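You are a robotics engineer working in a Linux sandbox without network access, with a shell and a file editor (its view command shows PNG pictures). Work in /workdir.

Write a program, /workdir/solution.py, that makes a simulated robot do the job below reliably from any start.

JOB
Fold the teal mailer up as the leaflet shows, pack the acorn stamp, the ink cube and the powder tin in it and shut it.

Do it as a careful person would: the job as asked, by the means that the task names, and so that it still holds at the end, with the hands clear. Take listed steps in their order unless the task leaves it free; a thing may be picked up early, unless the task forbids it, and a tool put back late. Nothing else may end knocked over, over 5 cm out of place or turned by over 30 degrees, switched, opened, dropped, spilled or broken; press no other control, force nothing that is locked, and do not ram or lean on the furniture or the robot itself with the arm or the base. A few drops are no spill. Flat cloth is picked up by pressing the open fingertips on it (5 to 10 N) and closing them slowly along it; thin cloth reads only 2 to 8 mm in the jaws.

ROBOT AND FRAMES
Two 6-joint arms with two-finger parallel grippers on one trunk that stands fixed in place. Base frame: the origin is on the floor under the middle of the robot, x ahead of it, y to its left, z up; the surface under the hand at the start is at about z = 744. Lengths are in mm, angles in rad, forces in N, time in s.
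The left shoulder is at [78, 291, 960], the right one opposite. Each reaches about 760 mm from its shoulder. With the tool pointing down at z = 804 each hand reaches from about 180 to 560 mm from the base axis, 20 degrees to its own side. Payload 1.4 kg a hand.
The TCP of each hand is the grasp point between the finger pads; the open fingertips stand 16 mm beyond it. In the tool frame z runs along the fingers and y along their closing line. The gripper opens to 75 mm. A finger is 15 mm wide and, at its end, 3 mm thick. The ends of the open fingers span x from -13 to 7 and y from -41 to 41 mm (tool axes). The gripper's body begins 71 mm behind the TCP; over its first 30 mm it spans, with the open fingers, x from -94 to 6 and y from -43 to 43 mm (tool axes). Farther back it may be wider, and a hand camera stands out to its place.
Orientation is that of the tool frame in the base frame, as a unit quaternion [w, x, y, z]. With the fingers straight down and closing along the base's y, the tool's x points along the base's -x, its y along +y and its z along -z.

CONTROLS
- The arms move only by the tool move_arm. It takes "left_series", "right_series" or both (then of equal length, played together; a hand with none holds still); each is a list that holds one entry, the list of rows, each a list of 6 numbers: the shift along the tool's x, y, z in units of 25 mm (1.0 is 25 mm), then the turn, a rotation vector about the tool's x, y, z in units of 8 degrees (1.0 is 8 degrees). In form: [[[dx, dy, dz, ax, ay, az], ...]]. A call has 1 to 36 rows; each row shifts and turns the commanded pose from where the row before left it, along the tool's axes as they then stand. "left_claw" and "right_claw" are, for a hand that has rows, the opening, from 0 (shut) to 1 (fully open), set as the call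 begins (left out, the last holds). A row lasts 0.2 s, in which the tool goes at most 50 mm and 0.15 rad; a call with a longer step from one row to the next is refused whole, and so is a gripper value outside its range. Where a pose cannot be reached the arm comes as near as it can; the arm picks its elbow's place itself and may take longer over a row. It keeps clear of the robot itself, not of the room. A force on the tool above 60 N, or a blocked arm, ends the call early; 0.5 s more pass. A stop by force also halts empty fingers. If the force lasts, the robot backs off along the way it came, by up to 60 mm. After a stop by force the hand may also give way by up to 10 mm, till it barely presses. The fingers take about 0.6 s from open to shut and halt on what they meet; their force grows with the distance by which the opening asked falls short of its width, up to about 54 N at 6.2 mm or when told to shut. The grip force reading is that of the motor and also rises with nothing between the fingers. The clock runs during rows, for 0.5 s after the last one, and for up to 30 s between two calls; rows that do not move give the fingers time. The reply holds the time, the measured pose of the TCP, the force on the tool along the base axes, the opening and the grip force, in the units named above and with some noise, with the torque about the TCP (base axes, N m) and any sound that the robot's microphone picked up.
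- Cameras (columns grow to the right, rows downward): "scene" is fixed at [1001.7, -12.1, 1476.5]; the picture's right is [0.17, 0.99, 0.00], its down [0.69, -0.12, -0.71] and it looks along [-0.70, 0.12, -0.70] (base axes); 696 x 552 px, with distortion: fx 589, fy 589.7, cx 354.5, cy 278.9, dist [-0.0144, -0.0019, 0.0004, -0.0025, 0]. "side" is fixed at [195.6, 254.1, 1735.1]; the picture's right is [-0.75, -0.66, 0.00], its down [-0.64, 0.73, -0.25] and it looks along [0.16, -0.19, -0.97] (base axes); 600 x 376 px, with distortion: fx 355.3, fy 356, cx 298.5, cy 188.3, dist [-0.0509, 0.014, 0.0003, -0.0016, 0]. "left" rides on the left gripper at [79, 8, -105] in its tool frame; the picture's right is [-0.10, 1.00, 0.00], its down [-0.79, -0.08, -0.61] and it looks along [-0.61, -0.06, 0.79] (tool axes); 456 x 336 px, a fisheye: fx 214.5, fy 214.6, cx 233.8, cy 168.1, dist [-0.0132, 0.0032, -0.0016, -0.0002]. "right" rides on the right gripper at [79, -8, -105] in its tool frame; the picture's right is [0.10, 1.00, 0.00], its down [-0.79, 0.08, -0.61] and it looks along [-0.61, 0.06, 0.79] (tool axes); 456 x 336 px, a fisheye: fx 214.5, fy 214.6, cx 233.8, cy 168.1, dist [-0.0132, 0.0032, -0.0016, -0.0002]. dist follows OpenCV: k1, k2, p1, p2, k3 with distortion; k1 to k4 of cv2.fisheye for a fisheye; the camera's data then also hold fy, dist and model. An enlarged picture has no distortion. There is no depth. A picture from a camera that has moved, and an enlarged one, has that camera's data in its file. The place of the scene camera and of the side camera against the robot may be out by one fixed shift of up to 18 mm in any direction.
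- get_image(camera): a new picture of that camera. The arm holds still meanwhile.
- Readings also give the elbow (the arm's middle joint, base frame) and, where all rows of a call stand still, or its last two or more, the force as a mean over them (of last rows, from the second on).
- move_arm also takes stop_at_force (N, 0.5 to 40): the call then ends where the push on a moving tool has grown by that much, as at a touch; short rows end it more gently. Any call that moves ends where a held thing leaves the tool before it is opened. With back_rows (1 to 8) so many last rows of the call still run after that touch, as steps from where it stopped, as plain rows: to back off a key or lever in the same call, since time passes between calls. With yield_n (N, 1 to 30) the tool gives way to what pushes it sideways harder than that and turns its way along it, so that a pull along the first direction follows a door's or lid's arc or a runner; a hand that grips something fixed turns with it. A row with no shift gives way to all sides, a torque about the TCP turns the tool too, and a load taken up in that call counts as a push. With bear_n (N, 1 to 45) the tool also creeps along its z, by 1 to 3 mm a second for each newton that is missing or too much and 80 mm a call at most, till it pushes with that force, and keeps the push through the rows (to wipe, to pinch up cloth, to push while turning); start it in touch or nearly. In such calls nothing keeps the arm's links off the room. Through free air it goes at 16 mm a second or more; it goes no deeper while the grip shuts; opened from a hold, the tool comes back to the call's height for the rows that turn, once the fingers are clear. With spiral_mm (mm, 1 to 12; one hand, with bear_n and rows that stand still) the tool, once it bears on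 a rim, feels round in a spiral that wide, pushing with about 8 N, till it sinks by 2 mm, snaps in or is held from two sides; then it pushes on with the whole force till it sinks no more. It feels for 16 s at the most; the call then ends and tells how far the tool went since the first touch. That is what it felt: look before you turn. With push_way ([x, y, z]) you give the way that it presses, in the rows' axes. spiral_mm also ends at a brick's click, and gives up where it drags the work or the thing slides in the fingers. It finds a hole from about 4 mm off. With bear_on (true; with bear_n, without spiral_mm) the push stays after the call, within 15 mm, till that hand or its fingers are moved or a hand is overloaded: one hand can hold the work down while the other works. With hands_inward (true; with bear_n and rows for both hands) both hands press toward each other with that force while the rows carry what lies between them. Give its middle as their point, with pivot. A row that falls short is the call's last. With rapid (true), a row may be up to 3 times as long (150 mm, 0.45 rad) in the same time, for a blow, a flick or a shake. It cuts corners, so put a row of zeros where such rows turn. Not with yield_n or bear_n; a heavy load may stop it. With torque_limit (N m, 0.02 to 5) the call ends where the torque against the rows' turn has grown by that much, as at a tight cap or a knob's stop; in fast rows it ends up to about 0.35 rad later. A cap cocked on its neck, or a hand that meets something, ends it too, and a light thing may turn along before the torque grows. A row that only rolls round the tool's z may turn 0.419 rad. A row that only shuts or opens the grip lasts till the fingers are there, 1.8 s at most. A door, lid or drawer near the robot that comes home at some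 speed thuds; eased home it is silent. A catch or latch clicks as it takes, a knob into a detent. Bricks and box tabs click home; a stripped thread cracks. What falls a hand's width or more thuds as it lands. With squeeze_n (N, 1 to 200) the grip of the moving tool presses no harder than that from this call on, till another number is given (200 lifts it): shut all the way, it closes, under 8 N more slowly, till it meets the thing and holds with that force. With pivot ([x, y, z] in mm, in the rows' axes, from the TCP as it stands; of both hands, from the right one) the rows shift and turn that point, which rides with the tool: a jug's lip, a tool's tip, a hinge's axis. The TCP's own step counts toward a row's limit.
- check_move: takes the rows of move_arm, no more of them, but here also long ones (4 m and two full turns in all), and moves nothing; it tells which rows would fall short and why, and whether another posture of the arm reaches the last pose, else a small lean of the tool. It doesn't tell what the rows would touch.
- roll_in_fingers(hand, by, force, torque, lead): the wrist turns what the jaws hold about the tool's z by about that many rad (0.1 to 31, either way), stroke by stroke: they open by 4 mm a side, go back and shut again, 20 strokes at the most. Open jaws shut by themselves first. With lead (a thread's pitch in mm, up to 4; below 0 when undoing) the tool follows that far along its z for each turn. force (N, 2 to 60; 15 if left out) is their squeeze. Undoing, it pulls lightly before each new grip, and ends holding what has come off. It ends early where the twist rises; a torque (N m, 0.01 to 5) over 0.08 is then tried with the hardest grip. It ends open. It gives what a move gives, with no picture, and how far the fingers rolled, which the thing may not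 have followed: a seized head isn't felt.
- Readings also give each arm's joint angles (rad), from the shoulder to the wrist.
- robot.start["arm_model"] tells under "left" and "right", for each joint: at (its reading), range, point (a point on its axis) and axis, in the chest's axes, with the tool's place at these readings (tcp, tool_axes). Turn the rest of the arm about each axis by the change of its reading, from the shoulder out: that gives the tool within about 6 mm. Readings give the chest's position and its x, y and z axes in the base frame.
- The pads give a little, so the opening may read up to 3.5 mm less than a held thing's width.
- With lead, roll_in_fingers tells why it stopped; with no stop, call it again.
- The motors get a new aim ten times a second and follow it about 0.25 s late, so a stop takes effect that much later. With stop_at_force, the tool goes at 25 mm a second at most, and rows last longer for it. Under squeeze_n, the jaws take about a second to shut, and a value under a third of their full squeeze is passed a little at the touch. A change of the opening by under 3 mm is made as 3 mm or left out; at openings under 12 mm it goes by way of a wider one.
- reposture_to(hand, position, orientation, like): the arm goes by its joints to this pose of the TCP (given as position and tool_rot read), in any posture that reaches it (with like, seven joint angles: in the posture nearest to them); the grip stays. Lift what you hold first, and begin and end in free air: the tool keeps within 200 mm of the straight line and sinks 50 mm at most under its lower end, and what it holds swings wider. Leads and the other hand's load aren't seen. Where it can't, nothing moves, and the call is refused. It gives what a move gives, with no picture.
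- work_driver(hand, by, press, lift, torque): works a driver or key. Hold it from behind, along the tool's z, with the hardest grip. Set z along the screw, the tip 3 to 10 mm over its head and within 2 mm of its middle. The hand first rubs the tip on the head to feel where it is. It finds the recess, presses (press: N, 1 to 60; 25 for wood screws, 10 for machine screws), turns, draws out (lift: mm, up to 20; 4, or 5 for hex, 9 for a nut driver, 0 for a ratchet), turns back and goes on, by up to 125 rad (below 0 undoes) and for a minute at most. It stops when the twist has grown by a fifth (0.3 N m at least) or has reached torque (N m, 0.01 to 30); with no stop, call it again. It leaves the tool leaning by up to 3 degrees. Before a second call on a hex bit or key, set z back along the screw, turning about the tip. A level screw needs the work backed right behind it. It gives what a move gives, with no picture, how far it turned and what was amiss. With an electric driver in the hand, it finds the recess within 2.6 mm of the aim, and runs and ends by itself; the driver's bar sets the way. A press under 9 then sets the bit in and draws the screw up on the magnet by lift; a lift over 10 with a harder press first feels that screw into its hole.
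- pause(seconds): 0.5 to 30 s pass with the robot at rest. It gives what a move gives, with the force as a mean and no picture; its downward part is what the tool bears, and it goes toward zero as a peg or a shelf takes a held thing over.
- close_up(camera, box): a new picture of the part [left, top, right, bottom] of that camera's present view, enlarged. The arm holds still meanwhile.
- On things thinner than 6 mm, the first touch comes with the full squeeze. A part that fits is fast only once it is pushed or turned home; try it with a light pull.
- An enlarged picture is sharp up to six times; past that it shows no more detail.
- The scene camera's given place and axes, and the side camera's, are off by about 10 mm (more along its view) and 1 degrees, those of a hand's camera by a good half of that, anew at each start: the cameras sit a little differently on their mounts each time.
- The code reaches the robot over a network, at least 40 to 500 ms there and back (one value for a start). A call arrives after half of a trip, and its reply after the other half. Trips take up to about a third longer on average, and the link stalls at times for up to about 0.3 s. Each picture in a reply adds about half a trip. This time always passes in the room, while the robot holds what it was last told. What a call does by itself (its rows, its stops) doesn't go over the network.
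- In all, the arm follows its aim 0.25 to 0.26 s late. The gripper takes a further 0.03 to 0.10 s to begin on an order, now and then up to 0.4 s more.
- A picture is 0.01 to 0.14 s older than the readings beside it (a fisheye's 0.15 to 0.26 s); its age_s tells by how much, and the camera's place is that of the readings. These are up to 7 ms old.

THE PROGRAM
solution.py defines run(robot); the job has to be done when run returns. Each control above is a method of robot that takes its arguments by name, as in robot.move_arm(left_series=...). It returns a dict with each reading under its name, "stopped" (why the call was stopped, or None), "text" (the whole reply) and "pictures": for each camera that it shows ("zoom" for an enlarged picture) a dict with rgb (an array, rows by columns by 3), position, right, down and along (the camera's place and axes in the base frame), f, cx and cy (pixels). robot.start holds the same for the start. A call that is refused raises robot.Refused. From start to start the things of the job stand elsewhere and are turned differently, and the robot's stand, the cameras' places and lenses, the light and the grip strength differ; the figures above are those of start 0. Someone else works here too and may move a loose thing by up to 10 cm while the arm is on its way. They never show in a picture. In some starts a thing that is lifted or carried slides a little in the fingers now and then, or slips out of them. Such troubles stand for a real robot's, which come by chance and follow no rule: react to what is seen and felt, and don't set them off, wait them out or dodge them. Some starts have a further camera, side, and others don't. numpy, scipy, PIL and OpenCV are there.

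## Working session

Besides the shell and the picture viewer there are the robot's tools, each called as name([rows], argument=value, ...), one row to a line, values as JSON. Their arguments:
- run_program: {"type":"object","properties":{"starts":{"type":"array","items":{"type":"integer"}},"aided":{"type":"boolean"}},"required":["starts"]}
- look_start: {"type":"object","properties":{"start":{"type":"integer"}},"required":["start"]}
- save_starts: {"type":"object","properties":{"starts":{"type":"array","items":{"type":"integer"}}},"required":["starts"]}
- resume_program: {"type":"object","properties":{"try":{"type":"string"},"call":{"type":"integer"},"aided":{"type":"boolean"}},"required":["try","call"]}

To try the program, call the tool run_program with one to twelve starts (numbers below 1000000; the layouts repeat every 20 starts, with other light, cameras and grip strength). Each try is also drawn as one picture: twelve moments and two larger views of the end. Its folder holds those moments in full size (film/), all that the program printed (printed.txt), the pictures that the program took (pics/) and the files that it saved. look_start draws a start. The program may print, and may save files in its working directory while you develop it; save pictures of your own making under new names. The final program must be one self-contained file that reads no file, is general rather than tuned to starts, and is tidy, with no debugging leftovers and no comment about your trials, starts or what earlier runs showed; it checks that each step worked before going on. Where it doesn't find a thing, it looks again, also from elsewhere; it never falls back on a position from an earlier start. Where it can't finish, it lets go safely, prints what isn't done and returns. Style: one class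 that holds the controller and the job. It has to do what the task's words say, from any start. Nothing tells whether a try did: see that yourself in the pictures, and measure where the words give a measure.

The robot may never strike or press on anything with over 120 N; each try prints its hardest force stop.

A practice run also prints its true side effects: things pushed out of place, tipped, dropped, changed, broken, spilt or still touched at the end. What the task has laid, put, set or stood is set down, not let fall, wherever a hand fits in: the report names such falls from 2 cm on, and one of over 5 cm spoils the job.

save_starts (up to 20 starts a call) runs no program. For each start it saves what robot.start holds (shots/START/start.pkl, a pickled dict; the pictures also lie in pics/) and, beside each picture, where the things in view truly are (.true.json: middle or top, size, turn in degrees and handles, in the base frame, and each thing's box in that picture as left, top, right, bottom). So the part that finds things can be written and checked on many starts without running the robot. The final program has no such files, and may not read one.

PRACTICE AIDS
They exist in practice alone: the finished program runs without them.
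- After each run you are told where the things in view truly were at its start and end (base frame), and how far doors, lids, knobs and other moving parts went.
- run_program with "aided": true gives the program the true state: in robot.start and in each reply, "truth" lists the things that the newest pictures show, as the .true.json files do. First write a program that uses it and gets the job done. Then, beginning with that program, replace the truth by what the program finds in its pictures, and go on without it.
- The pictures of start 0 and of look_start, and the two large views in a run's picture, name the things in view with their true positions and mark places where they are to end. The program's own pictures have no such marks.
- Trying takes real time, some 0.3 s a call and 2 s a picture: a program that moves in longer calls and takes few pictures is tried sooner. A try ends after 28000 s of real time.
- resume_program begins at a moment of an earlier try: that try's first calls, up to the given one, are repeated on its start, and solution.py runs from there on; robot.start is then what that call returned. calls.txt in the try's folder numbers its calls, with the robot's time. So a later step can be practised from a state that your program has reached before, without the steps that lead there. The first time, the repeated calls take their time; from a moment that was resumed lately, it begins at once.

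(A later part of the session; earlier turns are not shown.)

```bash
cd /workdir && sed -n 520,1024p dev/sol.py
```

```text
                profile = sample(camera['teal'], line)
            drop = profile[:, :-8] - profile[:, 8:]
            in_view = np.isfinite(drop[:, drop.shape[1] // 2])
            drop = np.nan_to_num(np.where(outer[:, None], drop, abs(drop) * (window <= 4)))
            index = (drop * (1 - .3 * (offsets[4:-4] / window) ** 2 * (window > 4))).argmax(1)
            miss = offsets[4:-4][index]
            found = in_view & (drop.max(1) > 7) & (abs(miss) < window)
            slope = np.column_stack([((pixels(change + n, flat) - here) * normals).sum(1) / n.sum()
                                     for n in np.diag(nudges)])
            noise, step = max(.5, window / 5), 0 * change
            for softness in (4, 2, 1, 1):
                weight = found * np.where(outer, .12, .04) / (noise ** 2 + ((miss - slope @ step) / softness) ** 2)
                sureness = prior + slope.T @ (weight[:, None] * slope)
                step = np.linalg.solve(sureness, slope.T @ (weight * miss) - prior @ change)
            change = change + step
        good = found & (abs(miss) < 1.6)
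        self.debug = (here, in_view, outer, good)
        return change[:6], np.linalg.inv(sureness)[:6, :6], folds(change), good[outer].sum() / (in_view[outer].sum() + 5)

    def loosen(self, shift):
        """Allows for the mailer having slid by about so much."""
        self.doubt[PLACE, PLACE] += np.diag([shift, shift, 0, shift / 150]) ** 2

    def look(self, hand, spreads=None, slid=2, search=False):
        """Updates the mailer's place, the named folds and the arm's errors; says whether the picture fitted."""
        camera, read = self.develop(self.picture(hand)), self.chain(hand, self.joints(hand))
        before, results = (self.estimate, self.doubt), []
        for reach in (0, 35, 120) if search else (0,):
            self.estimate, self.doubt = before[0].copy(), before[1].copy()
            self.loosen(slid + reach / 3)
            if reach:
                self.seek(camera, reach, reach / 3)
            lever = np.zeros((6, len(self.estimate)))
            lever[:, PLACE] = -carry(camera['position'] - self.frame()[0])[:, [0, 1, 2, 5]]
            lever[:, ERRORS[hand]] = carry(camera['position'] - read[0]) @ self.error_basis(hand, *read)
            doubt = lever @ self.doubt @ lever.T + np.diag([.7] * 3 + [.004] * 3) ** 2
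            windows = (24, 18, 13, 9, 6, 4, 3, 3)[0 if search else 2:]
            motion, left_over, folds, share = self.fit(camera, doubt, spreads or {}, windows)
            gain = self.doubt @ lever.T @ np.linalg.inv(doubt)
            results.append((share, self.estimate + gain @ motion,
                            self.doubt - gain @ (doubt - left_over) @ gain.T, folds))
            if share > .75:
                break
        best = max(results, key=lambda result: result[0])
        self.estimate, self.doubt, self.folds = best[1:] if best[0] > .5 else (*before, self.folds)
        return best[0] > .5

    def fold(self, name):
        return self.folds[NUMBER[name]]

    def expect(self, angles):
        for name, angle in angles.items():
            self.folds[NUMBER[name]] = angle

    def inspect(self, hand, spreads=None, slid=4, views=None):
        """Looks at the mailer from above, and from elsewhere if that picture doesn't fit."""
        k = SIDE[hand]
        for x, y, z in views or ((130, -20, 150), (170, 20, 170), (110, -50, 200)):
            self.to(hand, leaning(-20 * k, 10, -Y), (k * x, y, z))
            if self.look(hand, spreads, slid, search=True):
                return
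        raise Trouble("the mailer doesn't look as it should")

    def check(self, name, least, most):
        if not least <= self.fold(name) <= most:
            raise Trouble(f'the {name} panel stands at {self.fold(name):.0f} degrees')

    def calibrate(self, hand):
        """Learns an arm's errors by looking at the mailer with the wrist in various postures."""
        k = SIDE[hand]
        self.claw[hand] = 1.
        for number, (x, y, z, to_x, to_y, camera) in enumerate((
                (-20, 60, 130, 10, 10, -X), (-20, 130, 80, 15, 45, -X), (-20, 130, 80, 20, -10, -X),
                (-70, 45, 80, 15, 0, -k * Y), (30, 60, 70, 5, 35, -k * Y))):
            place = self.frame()[0]
            point = vec(np.clip(place[0], 340, 420) + x, place[1] - k * y, place[2] + z)
            self.go(hand, Aim(point, leaning(to_x, k * to_y, camera), TIP, ZERO))
            if number == 0:
                self.find_mount(hand)
            self.look(hand, slid=1, search=True)

    def find_mailer(self):
        self.park(RIGHT)
        for x, y in ((390, 170), (340, 90), (430, 250)):
            self.go(LEFT, Aim(vec(x, y, 920), leaning(-10, 0, -X), TIP, ZERO), claw=1)
            self.estimate[PLACE][:2] = 380, 170
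            self.seek(self.develop(self.picture(LEFT)), 200, 180)
            if self.look(LEFT, slid=20, search=True):
                return self.calibrate(LEFT)
        raise Trouble("the mailer isn't in view")

    # ---- Ways to handle card

    def hold(self, hand, x, y, force, axes):
        """Presses the mailer on the table with the shut fingertips."""
        self.to(hand, axes, (x, y, 90), claw=0)
        self.look(hand)
        point = vec(x, y, 1.5 + abs(axes[2]) @ (6.7, 2.5, 0))
        self.to(hand, axes, point + 12 * Z)
        self.go(hand, *[self.aim(point, axes, -force * part * Z) for part in (0, .3, .6, 1)], step=10)

    def hold_floor(self, hand):
        k = SIDE[hand]
        if not self.aims[hand].force.any():
            self.hold(hand, 25 * k, 0, 33, leaning(-35 * k, 8, k * X))

    def unhold(self, hand, height=85):
        self.shift(hand, ZERO, step=12)
        self.shift(hand, height * Z)

    def lever_up(self, hand, hinge, way, radius, angle, camera, tilt=8, push=8, lift=2, press=4):
        """Sets a fingertip against the cut edge of a flat panel and swings the panel up by that edge."""
        axes = leaning(*tilt * way[:2], camera)
        at = partial(self.aim, axes=axes, tip=pad(axes, way, .7))
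        edge = hinge - radius * way - Z
        self.go(hand, at(edge - 11 * way + 45 * Z), claw=.7)
        self.look(hand)
        self.go(hand, at(edge - 11 * way + 8 * Z))
        self.go(hand, at(edge - 11 * way), at(edge - 9 * way, force=-press * Z),
                at(edge, force=7 * way - press * Z), at(edge, force=push * way - 2 * Z), step=5)
        arc = [at(hinge - Z - radius * inward, force=push * inward + lift * onward)
               for inward, onward in (swung(way, t) for t in np.arange(2, angle + 1, 2))]
        for part in filter(None, (arc[:8], arc[8:])):
            self.go(hand, *part, step=8)
            reached = self.tip(hand) - hinge
            if np.linalg.norm(reached) < radius - 8:
                break
        self.go(hand, at(hinge + unit(reached) * (radius + 12)), step=15)
        return np.linalg.norm(reached) > radius - 8

    def sweep(self, hand, axes, tip, hinge, way, radius, start, end, deep=0, push=0, **options):
        """Follows a panel's edge round its hinge, with the fingers `deep` past the edge."""
        fingers, aims = unit(way * (axes[:, 2] @ way) + Z * axes[2, 2]), []
        for t in np.linspace(start, end, int(abs(start - end) / 8) + 2):
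            inward, onward = swung(way, t)
            point = hinge - radius * inward + deep * (fingers if fingers @ onward < 0 else inward) - 1.5 * onward
            aims.append(self.aim(point, axes, push * (onward + max(0, cos(t)) * inward), tip))
        self.go(hand, *aims, step=15, **options)

    def bear_down(self, hand, aims):
        """Presses on from aim to aim, each time waiting till the card has given way."""
        for aim in aims:
            for _ in range(6):
                self.go(hand, aim, aim, step=5)
                if np.linalg.norm(self.readings[hand + '_force']) < 42:
                    break
            else:
                return

    # ---- Front and back walls

    def raise_front(self):
        """Lifts floor and front wall about the back crease, pinches the wall, and lays the floor down again."""
        self.park(LEFT)
        self.calibrate(RIGHT)
        self.hold(RIGHT, 35, 100, 30, leaning(-45, -8, X + .6 * Y))
        hinge, radius = vec(-30, 54, 0), 165.5
        for tilt, push in ((3, 7), (7, 7), (0, 6), (5, 10)):
            if self.lever_up(LEFT, hinge, Y, radius, 66, -X, tilt, push):
                break
        else:
            raise Trouble("the front edge doesn't come up")
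        axes = leaning(0, 10, -X)
        follow = partial(self.sweep, LEFT, axes, pad(axes, Y, .7), hinge, Y)
        follow(radius + 16, 66, 55)
        self.expect({'floor': 40})
        self.look(LEFT, {'floor': 12, 'front': 4})
        follow(radius + 20, 55, self.fold('floor') - 10)
        follow(radius, self.fold('floor'), 70, 24, 2)

        def wall(floor, slope):
            point = hinge - 108 * swung(Y, floor)[0] - 31 * swung(Y, slope)[0]
            return self.aim(point, leaning(0, 90 - slope, -X))

        self.go(LEFT, *[wall(68, 76)] * 4, claw=0)
        if not 1 < self.gap(LEFT) < 5:
            raise Trouble("the front wall isn't between the fingers")
        self.go(LEFT, *[wall(floor, 84) for floor in (60, 50, 38)], step=15)
        self.unhold(RIGHT, 30)
        self.shift(RIGHT, vec(170, -50, 100))
        self.go(LEFT, *[wall(floor, 88) for floor in (28, 18, 9, 0)],
                *[wall(0, slope) for slope in (100, 110, 120, 105, 90)], step=15)
        self.expect({'floor': 0, 'front': 90, 'back': 36, 'lid': -3})
        self.inspect(RIGHT, {'back': 12, 'lid': 4, 'front': 5})
        self.hold(RIGHT, 135, 0, 40, leaning(-36, 8, -Y))
        self.go(LEFT, wall(0, 78), wall(0, 65), step=15)
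        self.grip(LEFT, .5)
        self.expect({'front': 60})
        self.shift(LEFT, vec(0, -22, 48))

    def crease_front(self):
        """Bends the front wall flat onto the floor, so that it springs back to upright."""
        axes, hinge = leaning(22, 10, -X), vec(-25, -54, 0)
        tip = pad(axes, Y, .5)

        def over(angle, force=0):
            push = 4 * sin(angle) * Y - force * Z if force else ZERO
            return self.aim(hinge + 3 * Z - 51 * swung(Y, angle)[0], axes, push, tip)

        self.to(LEFT, axes, (-25, -105, 75), tip=tip, claw=.5)
        self.look(LEFT, {'front': 8})
        self.to(LEFT, axes, (-25, -105, 25), tip=tip)
        self.sweep(LEFT, axes, tip, hinge, Y, 57.5, 50, 115, 13, 4)
        self.go(LEFT, over(122, 2), over(134, 4), step=6)
        self.bear_down(LEFT, [over(angle, force) for angle, force in np.linspace((140, 10), (168, 36), 9)])
        self.go(LEFT, over(140), over(110), over(80), step=12)
        self.to(LEFT, axes, (-25, -70, 100), tip=tip)
        self.expect({'front': 89, 'left front ear': -40, 'right front ear': -40})

    def raise_back(self):
        """Takes the lid by its wing and cranks the back wall over, with the lid kept upright."""
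        axes, hinge = leaning(15, 0, X), vec(-100, 54, 0)
        tip = pad(axes, -Y, .8)
        self.to(LEFT, leaning(15, 10, -Y), (-110, 0, 160))
        self.look(LEFT, {'back': 8, 'lid': 4, 'front': 8})
        start = self.fold('back') - 3
        behind = hinge - 151 * swung(-Y, start)[0] + vec(-7, 22, -18)
        self.to(LEFT, axes, (-107, 110, behind[2] + 65), behind + 60 * Z, behind, tip=tip, claw=.8)
        self.sweep(LEFT, axes, tip, hinge, -Y, 151, start, 80, 20, 2)

        def crank(wall, lid, press=0, push=0):
            inward, onward = swung(-Y, wall)
            return self.aim(hinge - 58 * inward - 25 * swung(-Y, lid)[0], leaning(15, lid - 90, X),
                            push * onward - press * Z, TIP + 43 * vec(-sin(15), 0, cos(15)))

        self.go(LEFT, *[crank(83, 83, 0, 4)] * 4, claw=0)
        if not 1 < self.gap(LEFT) < 5:
            raise Trouble("the lid's wing isn't between the fingers")
        self.go(LEFT, crank(100, 98, 0, 4), crank(115, 110, 0, 5), crank(130, 115, 0, 7), step=8)
        self.bear_down(LEFT, [crank(*values, 9) for values in np.linspace((140, 111, 2), (167, 90, 24), 8)])
        self.go(LEFT, crank(150, 90, 0, 6), crank(130, 85, 0, 4), crank(110, 80, 0, 2), crank(100, 78), step=8)
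        self.grip(LEFT, .6)
        self.shift(LEFT, vec(-70, 0, 30), vec(-100, -50, 30))
        self.expect({'back': 86, 'lid': -35, 'left back ear': -40, 'right back ear': -40})
        self.unhold(RIGHT)

    def fold_ears(self, hand):
        """Bends the two ears of one side far in, so that they spring back to a right angle."""
        k = SIDE[hand]
        if self.aims[hand].force.any():
            self.unhold(hand)
        self.inspect(hand, {'front': 6, 'back': 6, 'lid': 10})
        self.to(hand, leaning(-25 * k, 0, -Y), (200 * k, -20, 110), claw=0)
        self.hold_floor(OTHER[hand])

        def push(j, angle, clear=4, axes=None):
            along, onward = vec(k * cos(angle), -j * sin(angle), 0), vec(-k * sin(angle), -j * cos(angle), 0)
            point = vec(92.4 * k, 55 * j, np.interp(angle, [-10, 105, 166], [12, 30, 24]) + 2 * (clear > 6))
            point += (37 * along if angle > 0 else 50 * along - 13 * k * X) - clear * onward
            if axes is None:
                axes = leaning(-36 * k, np.interp(angle, [50, 120], [0, 18] if j > 0 else [10, 0]), k * X)
            return self.aim(point, axes, 2 * onward)

        low = leaning(-60 * k, 0, -Y)
        self.to(hand, low, (190 * k, 90, 60))
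        self.look(hand)
        self.to(hand, low, (160 * k, 115, 20))
        self.go(hand, push(1, -40, 30, low), *[push(1, t, 7, low) for t in np.linspace(-40, 85, 10)], step=12)
        self.to(hand, low, (135 * k, 70, 24), (175 * k, 70, 60), (175 * k, 60, 80))
        self.expect({hand + ' back ear': 35})
        for j, start, name in ((1, 15, ' back ear'), (-1, -40, ' front ear')):
            steep = leaning(-36 * k, 0, k * X)
            self.to(hand, steep, (165 * k, 60 * j, 70))
            self.look(hand, {hand + name: 10})
            self.to(hand, steep, (152 * k, (70 - start) * j, 25))
            self.go(hand, push(j, start, 20), *[push(j, t) for t in np.linspace(start, 166, 20)], step=12)
            self.go(hand, *[push(j, t) for t in (140, 110, 80, 55)], step=15)
            self.to(hand, steep, (150 * k, 10 * j, 40), (160 * k, 0, 70))
            self.expect({hand + name: 85})

    def square_walls(self):
        """Nudges the front and back walls upright, so that the side walls pass over the ears."""
        axes = leaning(36, 0, -X)
        self.to(LEFT, axes, (-170, -60, 45), (-130, -90, 45), (-75, -90, 42))
        self.to(LEFT, axes, (-75, -52, 42), step=12)
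        self.to(LEFT, axes, (-75, -80, 42), (-150, -80, 60), (-200, 0, 80))
        axes = leaning(68, 0, -Y)
        self.to(LEFT, axes, (-190, 80, 60))
        self.look(LEFT)
        self.to(LEFT, axes, (-150, 88, 28), (-78, 88, 28))
        self.to(LEFT, axes, (-78, 50, 28), step=12)
        self.to(LEFT, axes, (-78, 80, 28), (-150, 85, 28), (-190, 60, 80))

    # ---- Side walls

    def raise_side(self, hand):
        """Lifts the inner wall, pinches it, and sets the creases above and below the outer wall."""
        k = SIDE[hand]
        way, hinge = -k * X, vec(154 * k, -6, 0)
        if self.aims[hand].force.any():
            self.unhold(hand)
        self.to(hand, leaning(0, 0, -Y), (230 * k, -6, 90))
        self.hold_floor(OTHER[hand])
        for tilt, push in ((3, 7), (7, 7), (0, 6), (5, 10)):
            if self.lever_up(hand, hinge, way, 64, 56, -Y, tilt, push, 1.6):
                break
        else:
            raise Trouble("the side's edge doesn't come up")
        axes = leaning(-25 * k, 12, -Y)
        follow = partial(self.sweep, hand, axes, pad(axes, way, .6), hinge, way)
        follow(82, 56, 20, 15, claw=.6)
        follow(64, 24, 62, 22, 1.6)

        def wall(outer, inner, push=0):
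            inward = swung(way, outer)[0]
            point = vec(95.7 * k, -8, 0) - 58.3 * inward - 42 * swung(way, inner)[0]
            return self.aim(point, leaning(k * (inner - 90), 15, -Y), push * inward)

        self.go(hand, *[wall(3, 65)] * 4, claw=0)
        if not 1 < self.gap(hand) < 5:
            raise Trouble("the inner wall isn't between the fingers")
        self.go(hand, wall(3, 70, 6), wall(3, 90, 8), wall(3, 112, 8), step=10)
        self.go(hand, wall(30, 112, 3), wall(55, 112), wall(80, 112), step=10)
        self.go(hand, wall(40, 90), step=10)
        self.grip(hand, .5)
        self.shift(hand, vec(0, -10, 40))

    def crease_side(self, hand):
        """Bends the wall's top and its foot further, so that the side stands like a tent."""
        k = SIDE[hand]

        def at(x, z, inward=0, down=0):
            return self.aim((k * x, -8, z), leaning(-10 * k, 20, -Y), vec(-k * inward, 0, -down))

        self.go(hand, at(200, 100), at(190, 60), claw=0)
        self.go(hand, at(150, 58, 2), at(135, 55, 4, 3), at(128, 40, 4, 6), at(130, 25, 5, 8), at(132, 16, 7, 9), step=8)
        self.go(hand, at(130, 30), at(130, 60), at(160, 75), step=8)
        axes = leaning(-45 * k, 20, -Y)
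        self.to(hand, axes, (190 * k, -8, 60), (180 * k, -8, 12))
        follow = partial(self.sweep, hand, axes, TIP, vec(95.7 * k, -8, 0), -k * X, 60)
        follow(20, 92, 14, 2)
        follow(92, 35, 14)
        self.to(hand, axes, (190 * k, -8, 30))

    def roll_side(self, hand):
        """Gathers the tent between the fingers, squeezes its foot and strokes it down till its tabs click."""
        k, clicks = SIDE[hand], self.clicks
        axes = leaning(-45 * k, 22, -Y)
        self.to(hand, axes, (230 * k, -10, 120), (215 * k, -10, 28), tip=pad(axes, -k * X, .75), claw=.75)
        for tilt, claw, x, z in ((45, .75, 128, 28), (40, .72, 113, 37), (35, .7, 98, 40), (20, .65, 98, 35),
                                 (10, .56, 98, 30), (3, .42, 98, 28), (0, .34, 98, 22), (0, .38, 98, 14)):
            axes = leaning(-tilt * k, 15, -Y)
            self.to(hand, axes, (x * k, -5, z), tip=pad(axes, -k * X, claw), step=8, claw=claw)
        for z in (15, 30, 15, 30):
            if self.claw[hand] < .3:
                self.to(hand, axes, (92.4 * k, -5, z))
            self.to(hand, axes, *[(92.4 * k, -5, z)] * 3, claw=0)
            self.grip(hand, 0, squeeze_n=10)
            self.go(hand, self.aim((92.4 * k, -5, 5), axes, -22 * Z), step=5)
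            self.to(hand, axes, (92.4 * k, -5, 8), claw=.18, squeeze_n=200)
            if self.clicks > clicks:
                break
        self.to(hand, axes, (92.4 * k, -5, 12), claw=.35)
        self.to(hand, axes, (92.4 * k, -15, 80), (200 * k, -15, 100))
        if self.clicks == clicks:
            raise Trouble("the tabs didn't click")
        self.expect({hand + ' outer': 90, hand + ' top': 88, hand + ' inner': 92, 'front': 90, 'back': 89,
                     hand + ' front ear': 90, hand + ' back ear': 90})

    # ---- The lid

    def take_wall(self):
        """Pinches the right side wall with the right hand."""
        axes = leaning(0, 28, -Y)
        self.to(RIGHT, axes, (92.4, -45, 100), claw=.5)
        self.look(RIGHT)
        self.to(RIGHT, axes, (92.4, -12, 28), claw=.3)
        self.grip(RIGHT, 0)
        if not 6 < self.gap(RIGHT) < 13:
            raise Trouble("the side wall isn't between the fingers")

    def on_lid(self, opening, x, up, inward):
        """A point `up` from the lid's hinge and `inward` of its face, with the lid open by so many degrees."""
        down, outward = swung(Y, opening)
        return vec(x, 54, 58) - up * down - inward * outward

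    def lid_pinch(self, *force):
        return self.aim(self.on_lid(90, -68, 66, 0), leaning(20, 0, X), vec(*force))

    def lid_clamp(self, opening, claw=0, x=54, inward=0, force=ZERO):
        axes = facing(swung(Y, opening)[0] * cos(75) - X * sin(75), X)
        return self.aim(self.on_lid(opening, x, 55, inward - 37.5 * claw), axes, force)

    def raise_lid(self):
        """Hooks the lid by its left wing, brings it upright and pinches it."""
        self.inspect(RIGHT, {'lid': 10})
        self.take_wall()
        self.go(RIGHT, self.aims[RIGHT]._replace(force=-25 * Z), step=8)
        self.inspect(LEFT, {'lid': 5})
        axes, start = leaning(20, 0, X), 180 - self.fold('back') - self.fold('lid')

        def hook(opening, x, behind=0, push=0):
            return self.aim(self.on_lid(opening, x, 90, 0) + vec(0, behind, -20), axes,
                            -push * swung(Y, opening)[1], pad(axes, -Y, .8))

        self.to(LEFT, axes, (-200, 20, 130), claw=.8)
        self.go(LEFT, hook(start, -165, 28), hook(start, -102, 28))
        self.go(LEFT, *[hook(opening, -102, 0, 2) for opening in np.linspace(start - 5, 90, 4)], step=10)
        self.go(LEFT, hook(90, -68, 0, 2), step=10)
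        self.go(LEFT, *[self.lid_pinch(0, -2, 0)] * 4, claw=0)
        if not 1 < self.gap(LEFT) < 5:
            raise Trouble("the lid isn't between the fingers")
        self.go(LEFT, self.lid_pinch(0, -2, -22), step=8)
        self.expect({'lid': 0})
        self.shift(RIGHT, ZERO, step=12)
        self.grip(RIGHT, .3)
        self.shift(RIGHT, vec(0, -40, 62), vec(100, -33, 72))

    def fold_right_wing(self):
        """Sweeps the wing round and clamps it flat on the lid; that hand then holds the lid."""
        def sweep(angle, claw, ahead=8, radius=33, push=6):
            return self.lid_clamp(90, claw, 84.4 + radius * cos(angle) - ahead * sin(angle),
                                  radius * sin(angle) + ahead * cos(angle), -push * vec(sin(angle), cos(angle), 0))

        self.go(RIGHT, sweep(0, 0, -20, 100, 0), claw=0)
        self.look(RIGHT)
        self.go(RIGHT, sweep(0, 0, -20, 36, 0))
        for angle, claw in ((0, 0), (25, 0), (45, .2), (60, .4), (75, .55), (90, .7), (120, .75), (145, .6)):
            self.move({RIGHT: [sweep(angle, claw)], LEFT: [self.lid_pinch(2 * sin(angle), 2 * cos(angle) - 2, -22)]},
                      10, {RIGHT: claw})
        for claw in (.3, 0, 0):
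            self.go(RIGHT, self.lid_clamp(90, claw, inward=30 * claw), claw=claw)
        if not 4 < self.gap(RIGHT) < 14:
            raise Trouble("the wing isn't clamped on the lid")
        self.move({RIGHT: [self.lid_clamp(90, force=vec(0, -4, -18))], LEFT: [self.lid_pinch(0, 0, 0)]}, 10)
        self.expect({'right wing': 175})
        self.grip(LEFT, .5)
        self.shift(LEFT, vec(-107, 0, 16))

    def fold_left_wing(self):
        """Pushes the wing in, and lowers the lid till the side wall keeps it there."""
        def push(opening, angle, ahead=5, radius=36):
            down, outward = swung(Y, opening)
            along, onward = -X * cos(angle) - outward * sin(angle), X * sin(angle) - outward * cos(angle)
            return self.aim(self.on_lid(opening, -84.4, 58, 0) + radius * along + ahead * onward,
                            facing(down + X, -X), 6 * onward * (ahead > 0))

        self.go(LEFT, push(90, 0, -25, 100), claw=0)
        self.look(LEFT)
        self.go(LEFT, push(90, 0, -25))
        self.go(LEFT, *[push(90, angle) for angle in np.linspace(15, 95, 7)], step=10)
        for opening, press in ((75, 14), (62, 10), (50, 8)):
            force = -2 * swung(Y, opening)[1] - press * Z
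            self.move({LEFT: [push(opening, 95)], RIGHT: [self.lid_clamp(opening, force=force)]}, 10)
        self.expect({'lid': 38, 'left wing': 85})
        self.shift(LEFT, vec(-54, 15, 15))
        self.to(LEFT, leaning(20, 0, -X), (-140, -5, 130), (-140, -5, 200))

    def tuck_in(self):
        """Bends the tuck flap down with one finger, and lowers the lid by that corner till the flap is inside."""
        def bend(angle, lean=0, behind=3, push=5):
            axes, (back, outward) = leaning(20, lean, -X), swung(Y, 52 - angle)
            return self.aim(self.on_lid(52, -25, 105, 0) - 40 * back + behind * outward, axes, -push * outward,
                            pad(axes, Y, 1))

        def corner(opening, lean):
            return self.aim(self.on_lid(opening, -25, 105, 0) + 32 * vec(0, sin(lean), -cos(lean)),
                            leaning(20, lean, -X), -4 * Z)

        self.look(LEFT, {'lid': 5})
        self.go(LEFT, bend(0, -10, 25, 0), claw=1)
        for angle in (20, 45, 70, 95):
            force = 4 * cos(angle) * swung(Y, 50)[1] - 6 * Z
            self.move({LEFT: [bend(angle)], RIGHT: [self.lid_clamp(50, force=force)]}, 10)
        for claw in (.8, .7):
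            self.go(LEFT, corner(52, 6), claw=claw, step=8)
        self.go(RIGHT, self.lid_clamp(52))
        self.grip(RIGHT, .3)
        self.go(RIGHT, self.lid_clamp(52, x=135), step=12)
        self.go(RIGHT, self.lid_clamp(70, x=195))
        self.go(LEFT, corner(50, 6), claw=.55)
        for opening, lean in ((42, 15), (34, 23), (26, 30), (20, 32)):
            self.go(LEFT, corner(opening, lean), step=8)

    def press_lid(self):
        axes = leaning(-50, 8, X)
        self.to(RIGHT, axes, (150, -20, 115), (60, -20, 110), claw=0)
        self.to(RIGHT, axes, (60, -20, 90), step=10)
        self.grip(LEFT, .62)
        self.shift(LEFT, vec(0, -5, 14), step=8)
        self.shift(LEFT, vec(-20, -24, 48), vec(-130, -20, 70))
        self.go(RIGHT, self.aim((60, -25, 66), axes), self.aim((60, -25, 64), axes, -12 * Z), step=6)
        self.unhold(RIGHT, 40)
        self.to(RIGHT, leaning(-20, 8, X), (0, -40, 95))
        self.go(RIGHT, self.aim((0, -42, 64), leaning(-20, 8, X)), self.aim((0, -42, 61), leaning(-20, 8, X), -15 * Z), step=6)
        self.unhold(RIGHT)

    def steps(self):
        yield 'find the mailer', self.find_mailer
        yield 'raise the front wall', self.raise_front
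        yield 'crease the front wall', self.crease_front
        yield 'raise the back wall', self.raise_back
        for hand in (RIGHT, LEFT):
            yield f'fold the {hand} ears', partial(self.fold_ears, hand)
        yield 'square the walls', self.square_walls
        for hand in HANDS:
            yield f'raise the {hand} side', partial(self.raise_side, hand)
            yield f'crease the {hand} side', partial(self.crease_side, hand)
            yield f'roll the {hand} side', partial(self.roll_side, hand)
        yield 'free', lambda: (self.unhold(LEFT), self.park(LEFT))
        yield 'raise the lid', self.raise_lid
        yield 'fold the right wing', self.fold_right_wing
        yield 'fold the left wing', self.fold_left_wing
        yield 'tuck the flap in', self.tuck_in
        yield 'press the lid shut', self.press_lid
```

```bash
cd /workdir && cat dev/hook.py && cat dev/exp.py && cat solution.py && cat dev/s dev/o dev/ed.py dev/mont.py
```

```text
"""development wrapper round sol.Job: logging, checkpoints, truth"""
import sys,os,glob,pickle,time
import sol
from sol import *
np.set_printoptions(precision=1,suppress=True,linewidth=200)
TN={'front':'front wall','back':'back wall','lid':'lid','tuck':'tuck flap'}
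for h in HANDS: TN.update({h+' wing':h+' lid wing',h+' front ear':h+' front ear',h+' back ear':h+' back ear',h+' outer':h+' outer wall',h+' top':h+' wall top',h+' inner':h+' inner wall'})
short=lambda n:''.join(w[0] for w in n.split())
I=lambda v:' '.join(str(int(round(x))) for x in v)
class Proxy:
    def __init__(s,r,job): s.r=r;s.job=job;s.start=r.start;s.Refused=r.Refused
    def __getattr__(s,n):
        def f(**k):
            r=getattr(s.r,n)(**k);s.job.n+=1;s.job.note(r);return r
        return f
LOW={'move','go','to','shift','grip','sweep','hold','unhold','hold_floor','look','inspect','where','park','f','<lambda>'}
class Dev(Job):
    cheat=False;quiet=False
    def __init__(s,robot):
        s.n=0;s.truth={};s.old={};s.done=[];s.nl=0;super().__init__(robot);s.attach(robot);s.z0=s.truth['']['centre'][2] if s.truth else 0
    def attach(s,r): s.sim=r if type(r).__name__=='Sim' else None;s.robot=Proxy(r,s);s.note(r.start)
    def state(s): return {k:v for k,v in s.__dict__.items() if k not in('robot','sim','labels','cam','debug')}
    def note(s,r):
        for t in r.get('truth') or []: s.truth[t['name'].replace('teal mailer','').strip()]=t
    def where(s):
        f=sys._getframe(1)
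        while f.f_code.co_name in LOW: f=f.f_back
        return f.f_lineno
    def ang(s,full=False):
        if not s.truth: return ''
        d={short(k):round(t['now']) for k,t in s.truth.items() if 'now' in t}
        t=s.truth[''];d.update(zip(['X','Y','Z','yaw','tilt'],map(round,list(t['centre'])+[t['yaw'],t['tilt']])))
        old={} if full else s.old;ch={k:v for k,v in d.items() if abs(v-old.get(k,0))>1};s.old={**old,**ch}
        return ' '.join(f'{k}={v}' for k,v in ch.items())+(' {'+s.sim.flush()+'}' if s.sim else '').replace(' {}','')
    def send(s,poses,options):
        r=super().send(poses,options)
        if r: print('  STOP',s.n,r[:70],*[l[:200] for l in s.readings['text'].split('\n') if 'out of reach' in l])
        for l in s.readings['text'].split('\n'):
            if l.startswith('heard'): print('  ',l)
        return r
    def solve(s,h,aim):
        p=super().solve(h,aim);q=s.posture[h];t,R=s.corrected(h,*s.chain(h,q))
        s.give=np.maximum(s.give,[np.linalg.norm(t+R@aim.tip-aim.point),np.degrees(np.linalg.norm(rotvec(R@aim.axes.T)))]);return p
    give=np.zeros(2)
    def move(s,aims,*a,**k):
        s.give=np.zeros(2)
        try: super().move(aims,*a,**k)
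        finally:
            o,Q=s.frame();an=s.ang();t=''
            for h in aims:
                e=s.tip(h)-(s.aims[h].point-o)@Q
                if an or not s.sim or abs(e).max()>5: t+=f' {h[0].upper()} {I(s.tip(h))} e {I(e)} F {I(s.readings[h+"_force"]@Q)} g{s.gap(h):.0f}'
            if s.give[0]>2 or s.give[1]>5: t+=' GIVE '+I(s.give)
            if t and not s.quiet: print(f' {s.where()}'+('' if s.sim else f'#{s.n}')+t,'|',an)
    def true_place(s):
        t=s.truth[''];a=np.radians(t['yaw']);a+=round((s.estimate[PLACE][3]-a)/np.pi)*np.pi
        return np.r_[t['centre'][:2],s.z0,a]
    def true_folds(s): return np.array([s.truth['']['tilt']*(s.fold('floor')>0)]+[s.truth.get(TN[n],{}).get('now',0)*(n!='back' or s.fold('floor')==0) for n in list(PANELS)[1:]])
    def develop(s,c): s.cam=super().develop(c);return s.cam
    def fit(s,*a): r=super().fit(*a);s.shares.append(r[3]);return r
    def look(s,name,spreads=None,*a,**k):
        if s.sim:
            if not s.fold('floor'): s.estimate[PLACE]=s.true_place()
            s.folds=s.true_folds();return True
        s.shares=[];pre=pickle.dumps(s.state());p0=s.estimate[PLACE].copy();t0=s.tip(name) if name in HANDS else ZERO
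        ok=super().look(name,spreads,*a,**k);s.nl+=1
        pickle.dump((pre,s.raw,(name,spreads,a,k),s.truth),open(f'look{s.nl:03d}.pkl','wb'))
        cv2.imwrite(f's{s.nl:03d}_{s.where()}.png',s.overlay(s.raw,name))
        tf=s.true_folds() if s.truth else s.folds
        if not s.quiet: print(f' {s.where()} look{s.nl} {name[0].upper()}','/'.join('%.2f'%x for x in s.shares),'' if ok else 'BAD','d',I((s.estimate[PLACE]-p0)*[1,1,1,57]),'tip',I(s.tip(name)-t0) if name in HANDS else '',*[f'{short(n)}={s.fold(n):.0f}({tf[NUMBER[n]]:.0f})' for n in spreads or {}])
        return ok
    def picture(s,name,box=None):
        class R:
            def get_image(_,**k): r=real.get_image(**k);s.raw=r['pictures'][name];return r
            def close_up(_,**k): r=real.close_up(**k);s.raw=r['pictures']['zoom'];return r
        real=s.robot;s.robot=R()
        try: return super().picture(name,box)
        finally: s.robot=real
    def placed(s,raw,name):
        class R: get_image=staticmethod(lambda **k:dict(pictures={name:raw}))
        real=s.robot;s.robot=R
        try: return Job.picture(s,name)
        finally: s.robot=real
    def overlay(s,raw,name):
        c=s.placed(raw,name);_,_,P,_,outer=s.edges(c,s.folds);im=cv2.resize(raw['rgb'][...,::-1],None,fx=2,fy=2,interpolation=cv2.INTER_CUBIC)
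        for p,o in zip(project(c,P),outer): cv2.circle(im,tuple(np.clip(p*2+1,-9,9999).astype(int).tolist()),1,(0,0,255) if o else (0,255,255),-1)
        return im
    def state(s): return {k:v for k,v in s.__dict__.items() if k not in('robot','sim','labels','cam','debug','raw')}
    def calibrate(s,h):
        if not s.sim: super().calibrate(h)
    def find_mailer(s):
        if s.sim: s.park(*HANDS);s.look(LEFT)
        else: super().find_mailer()
    def shot(s,views=((-60,25),),r=200,cam=None):
        if s.sim: return s.sim.shot('',views)
        cam=cam or ('side' if 'side' in s.cams else 'scene');c=s.cams[cam];P=s.frame()[0]+40*Z;u,v=project(c,P);r=r*c['f']/np.linalg.norm(P-c['position']);H,W=c['shape'];a=r*W/H
        s.nl+=1;cv2.imwrite(f'c{s.nl:03d}.png',s.robot.close_up(camera=cam,box=[int(max(0,u-a)),int(max(0,v-r)),int(min(W,u+a)),int(min(H,v+r))])['pictures']['zoom']['rgb'][...,::-1])
def start(robot,cls=Dev):
    if not robot.start.get('clock'):
        j=cls(robot);j.cams={n:dict(c,rgb=0,shape=c['rgb'].shape[:2]) for n,c in robot.start['pictures'].items()};j.st={k:v for k,v in robot.start.items() if k!='pictures'};return j
    for f in sorted(glob.glob('/workdir/runs/*/ck_*_%s.pkl'%robot.start['clock']))[::-1]:
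        d=pickle.load(open(f,'rb'))
        if np.abs(np.subtract(d['readings']['left_position'],robot.start['left_position'])).max()<.3: return revive(d,robot,cls)
    raise SystemExit('no checkpoint')
def revive(d,robot=None,cls=Dev):
    class R: start=d['st'];Refused=ValueError
    j=cls(R);j.__dict__.update(d);j.attach(robot or R);return j
def play(j,last=None,save=None):
    for i,(name,step) in enumerate(j.steps()):
        if name in j.done: continue
        print(f'== {i} {name}, from call {j.n}')
        try: j.attempt(step) if hasattr(j,'attempt') else step()
        except Trouble as e:
            j.shot([(-60,25),(-150,25)],260);print('FAILED',i,name,e);return False
        j.done.append(name);j.readings=j.robot.pause(seconds=.5);print('  ',j.ang(True))
        if save: save(i)
        else: pickle.dump(j.state(),open(f'ck_{j.n}_{j.readings["clock"]}.pkl','wb'))
        if i==last: break
    print('OK to',i,'call',j.n,'clock',j.readings['clock']);return True
from hook import *
def run(robot): play(start(robot))
import sys,io,contextlib,traceback
sys.path.insert(0,'/workdir/dev')
def run(robot):
    import exp
    o=io.StringIO()
    with contextlib.redirect_stdout(o):
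        try: exp.run(robot)
        except Exception: print(traceback.format_exc())
    open('out.txt','w').write(o.getvalue())
    print(*o.getvalue().split('\n')[-3:],sep='\n')
#!/bin/bash
cd /workdir/dev; OMP_NUM_THREADS=1 python sim.py "$@" 2>&1 | cut -c1-${W:-170}
#!/bin/bash
# o RUN FROMSTAGE [TOSTAGE]: only lines with changes/looks
sed -n "/^== $2 /,/^== ${3:-99} /p" /workdir/runs/$1*/out.txt | grep -v '| *$' | sed 's/ e [-0-9 ]* F/ F/' | cut -c1-${W:-130}
s=open('/workdir/dev/sol.py').read()
def rep(a,b,n=1):
    global s
    assert s.count(a)==n or (n==0 and s.count(a)),(s.count(a),a)
    s=s.replace(a,b)
def method(name,text):
    """replace a method (or add it before steps)"""
    global s
    import re
    m=re.search(r'    def %s\(.*?(?=\n    def |\n    # ----|\n\ndef |\Z)'%name,s,re.S)
    text=text.strip('\n')+'\n' if text else ''
    if m: s=s[:m.start()]+text+s[m.end()+(not text):]
    else: i=s.index('    def steps(');s=s[:i]+text+'\n'+s[i:]
def save(): open('/workdir/dev/sol.py','w').write(s)
import sys,glob,cv2,numpy as np,os
# usage: mont.py [run|-] [pattern] [cols] [width] [gamma]
a=sys.argv[1:]+[None]*5
run=sorted(glob.glob('/workdir/runs/*'),key=lambda x:int(os.path.basename(x).split('_')[0]))[-1] if a[0] in(None,'-') else glob.glob(f'/workdir/runs/{a[0]}_*')[0]
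fs=sorted(f for p in (a[1] or 's*').split(',') for f in glob.glob(f'{run}/{p}.png'));cols=int(a[2] or 3);W=int(a[3] or 520);g=float(a[4] or .75)
ims=[]
for f in fs:
    im=cv2.imread(f);k=min(W/im.shape[1],W*.78/im.shape[0]);im=cv2.resize(im,None,fx=k,fy=k,interpolation=cv2.INTER_AREA if k<1 else cv2.INTER_CUBIC)
    im=(255*(im/255)**g).astype('u1');o=np.zeros((int(W*.78)+1,W+1,3),'u1');o[:im.shape[0],:im.shape[1]]=im
    cv2.putText(o,os.path.basename(f)[:-4],(3,14),0,.5,(0,0,255),2);ims.append(o)
cols=min(cols,len(ims))
while len(ims)%cols: ims.append(0*ims[0])
cv2.imwrite('/workdir/v/a.png',np.vstack([np.hstack(ims[i:i+cols]) for i in range(0,len(ims),cols)]));print(run,len(fs))
```

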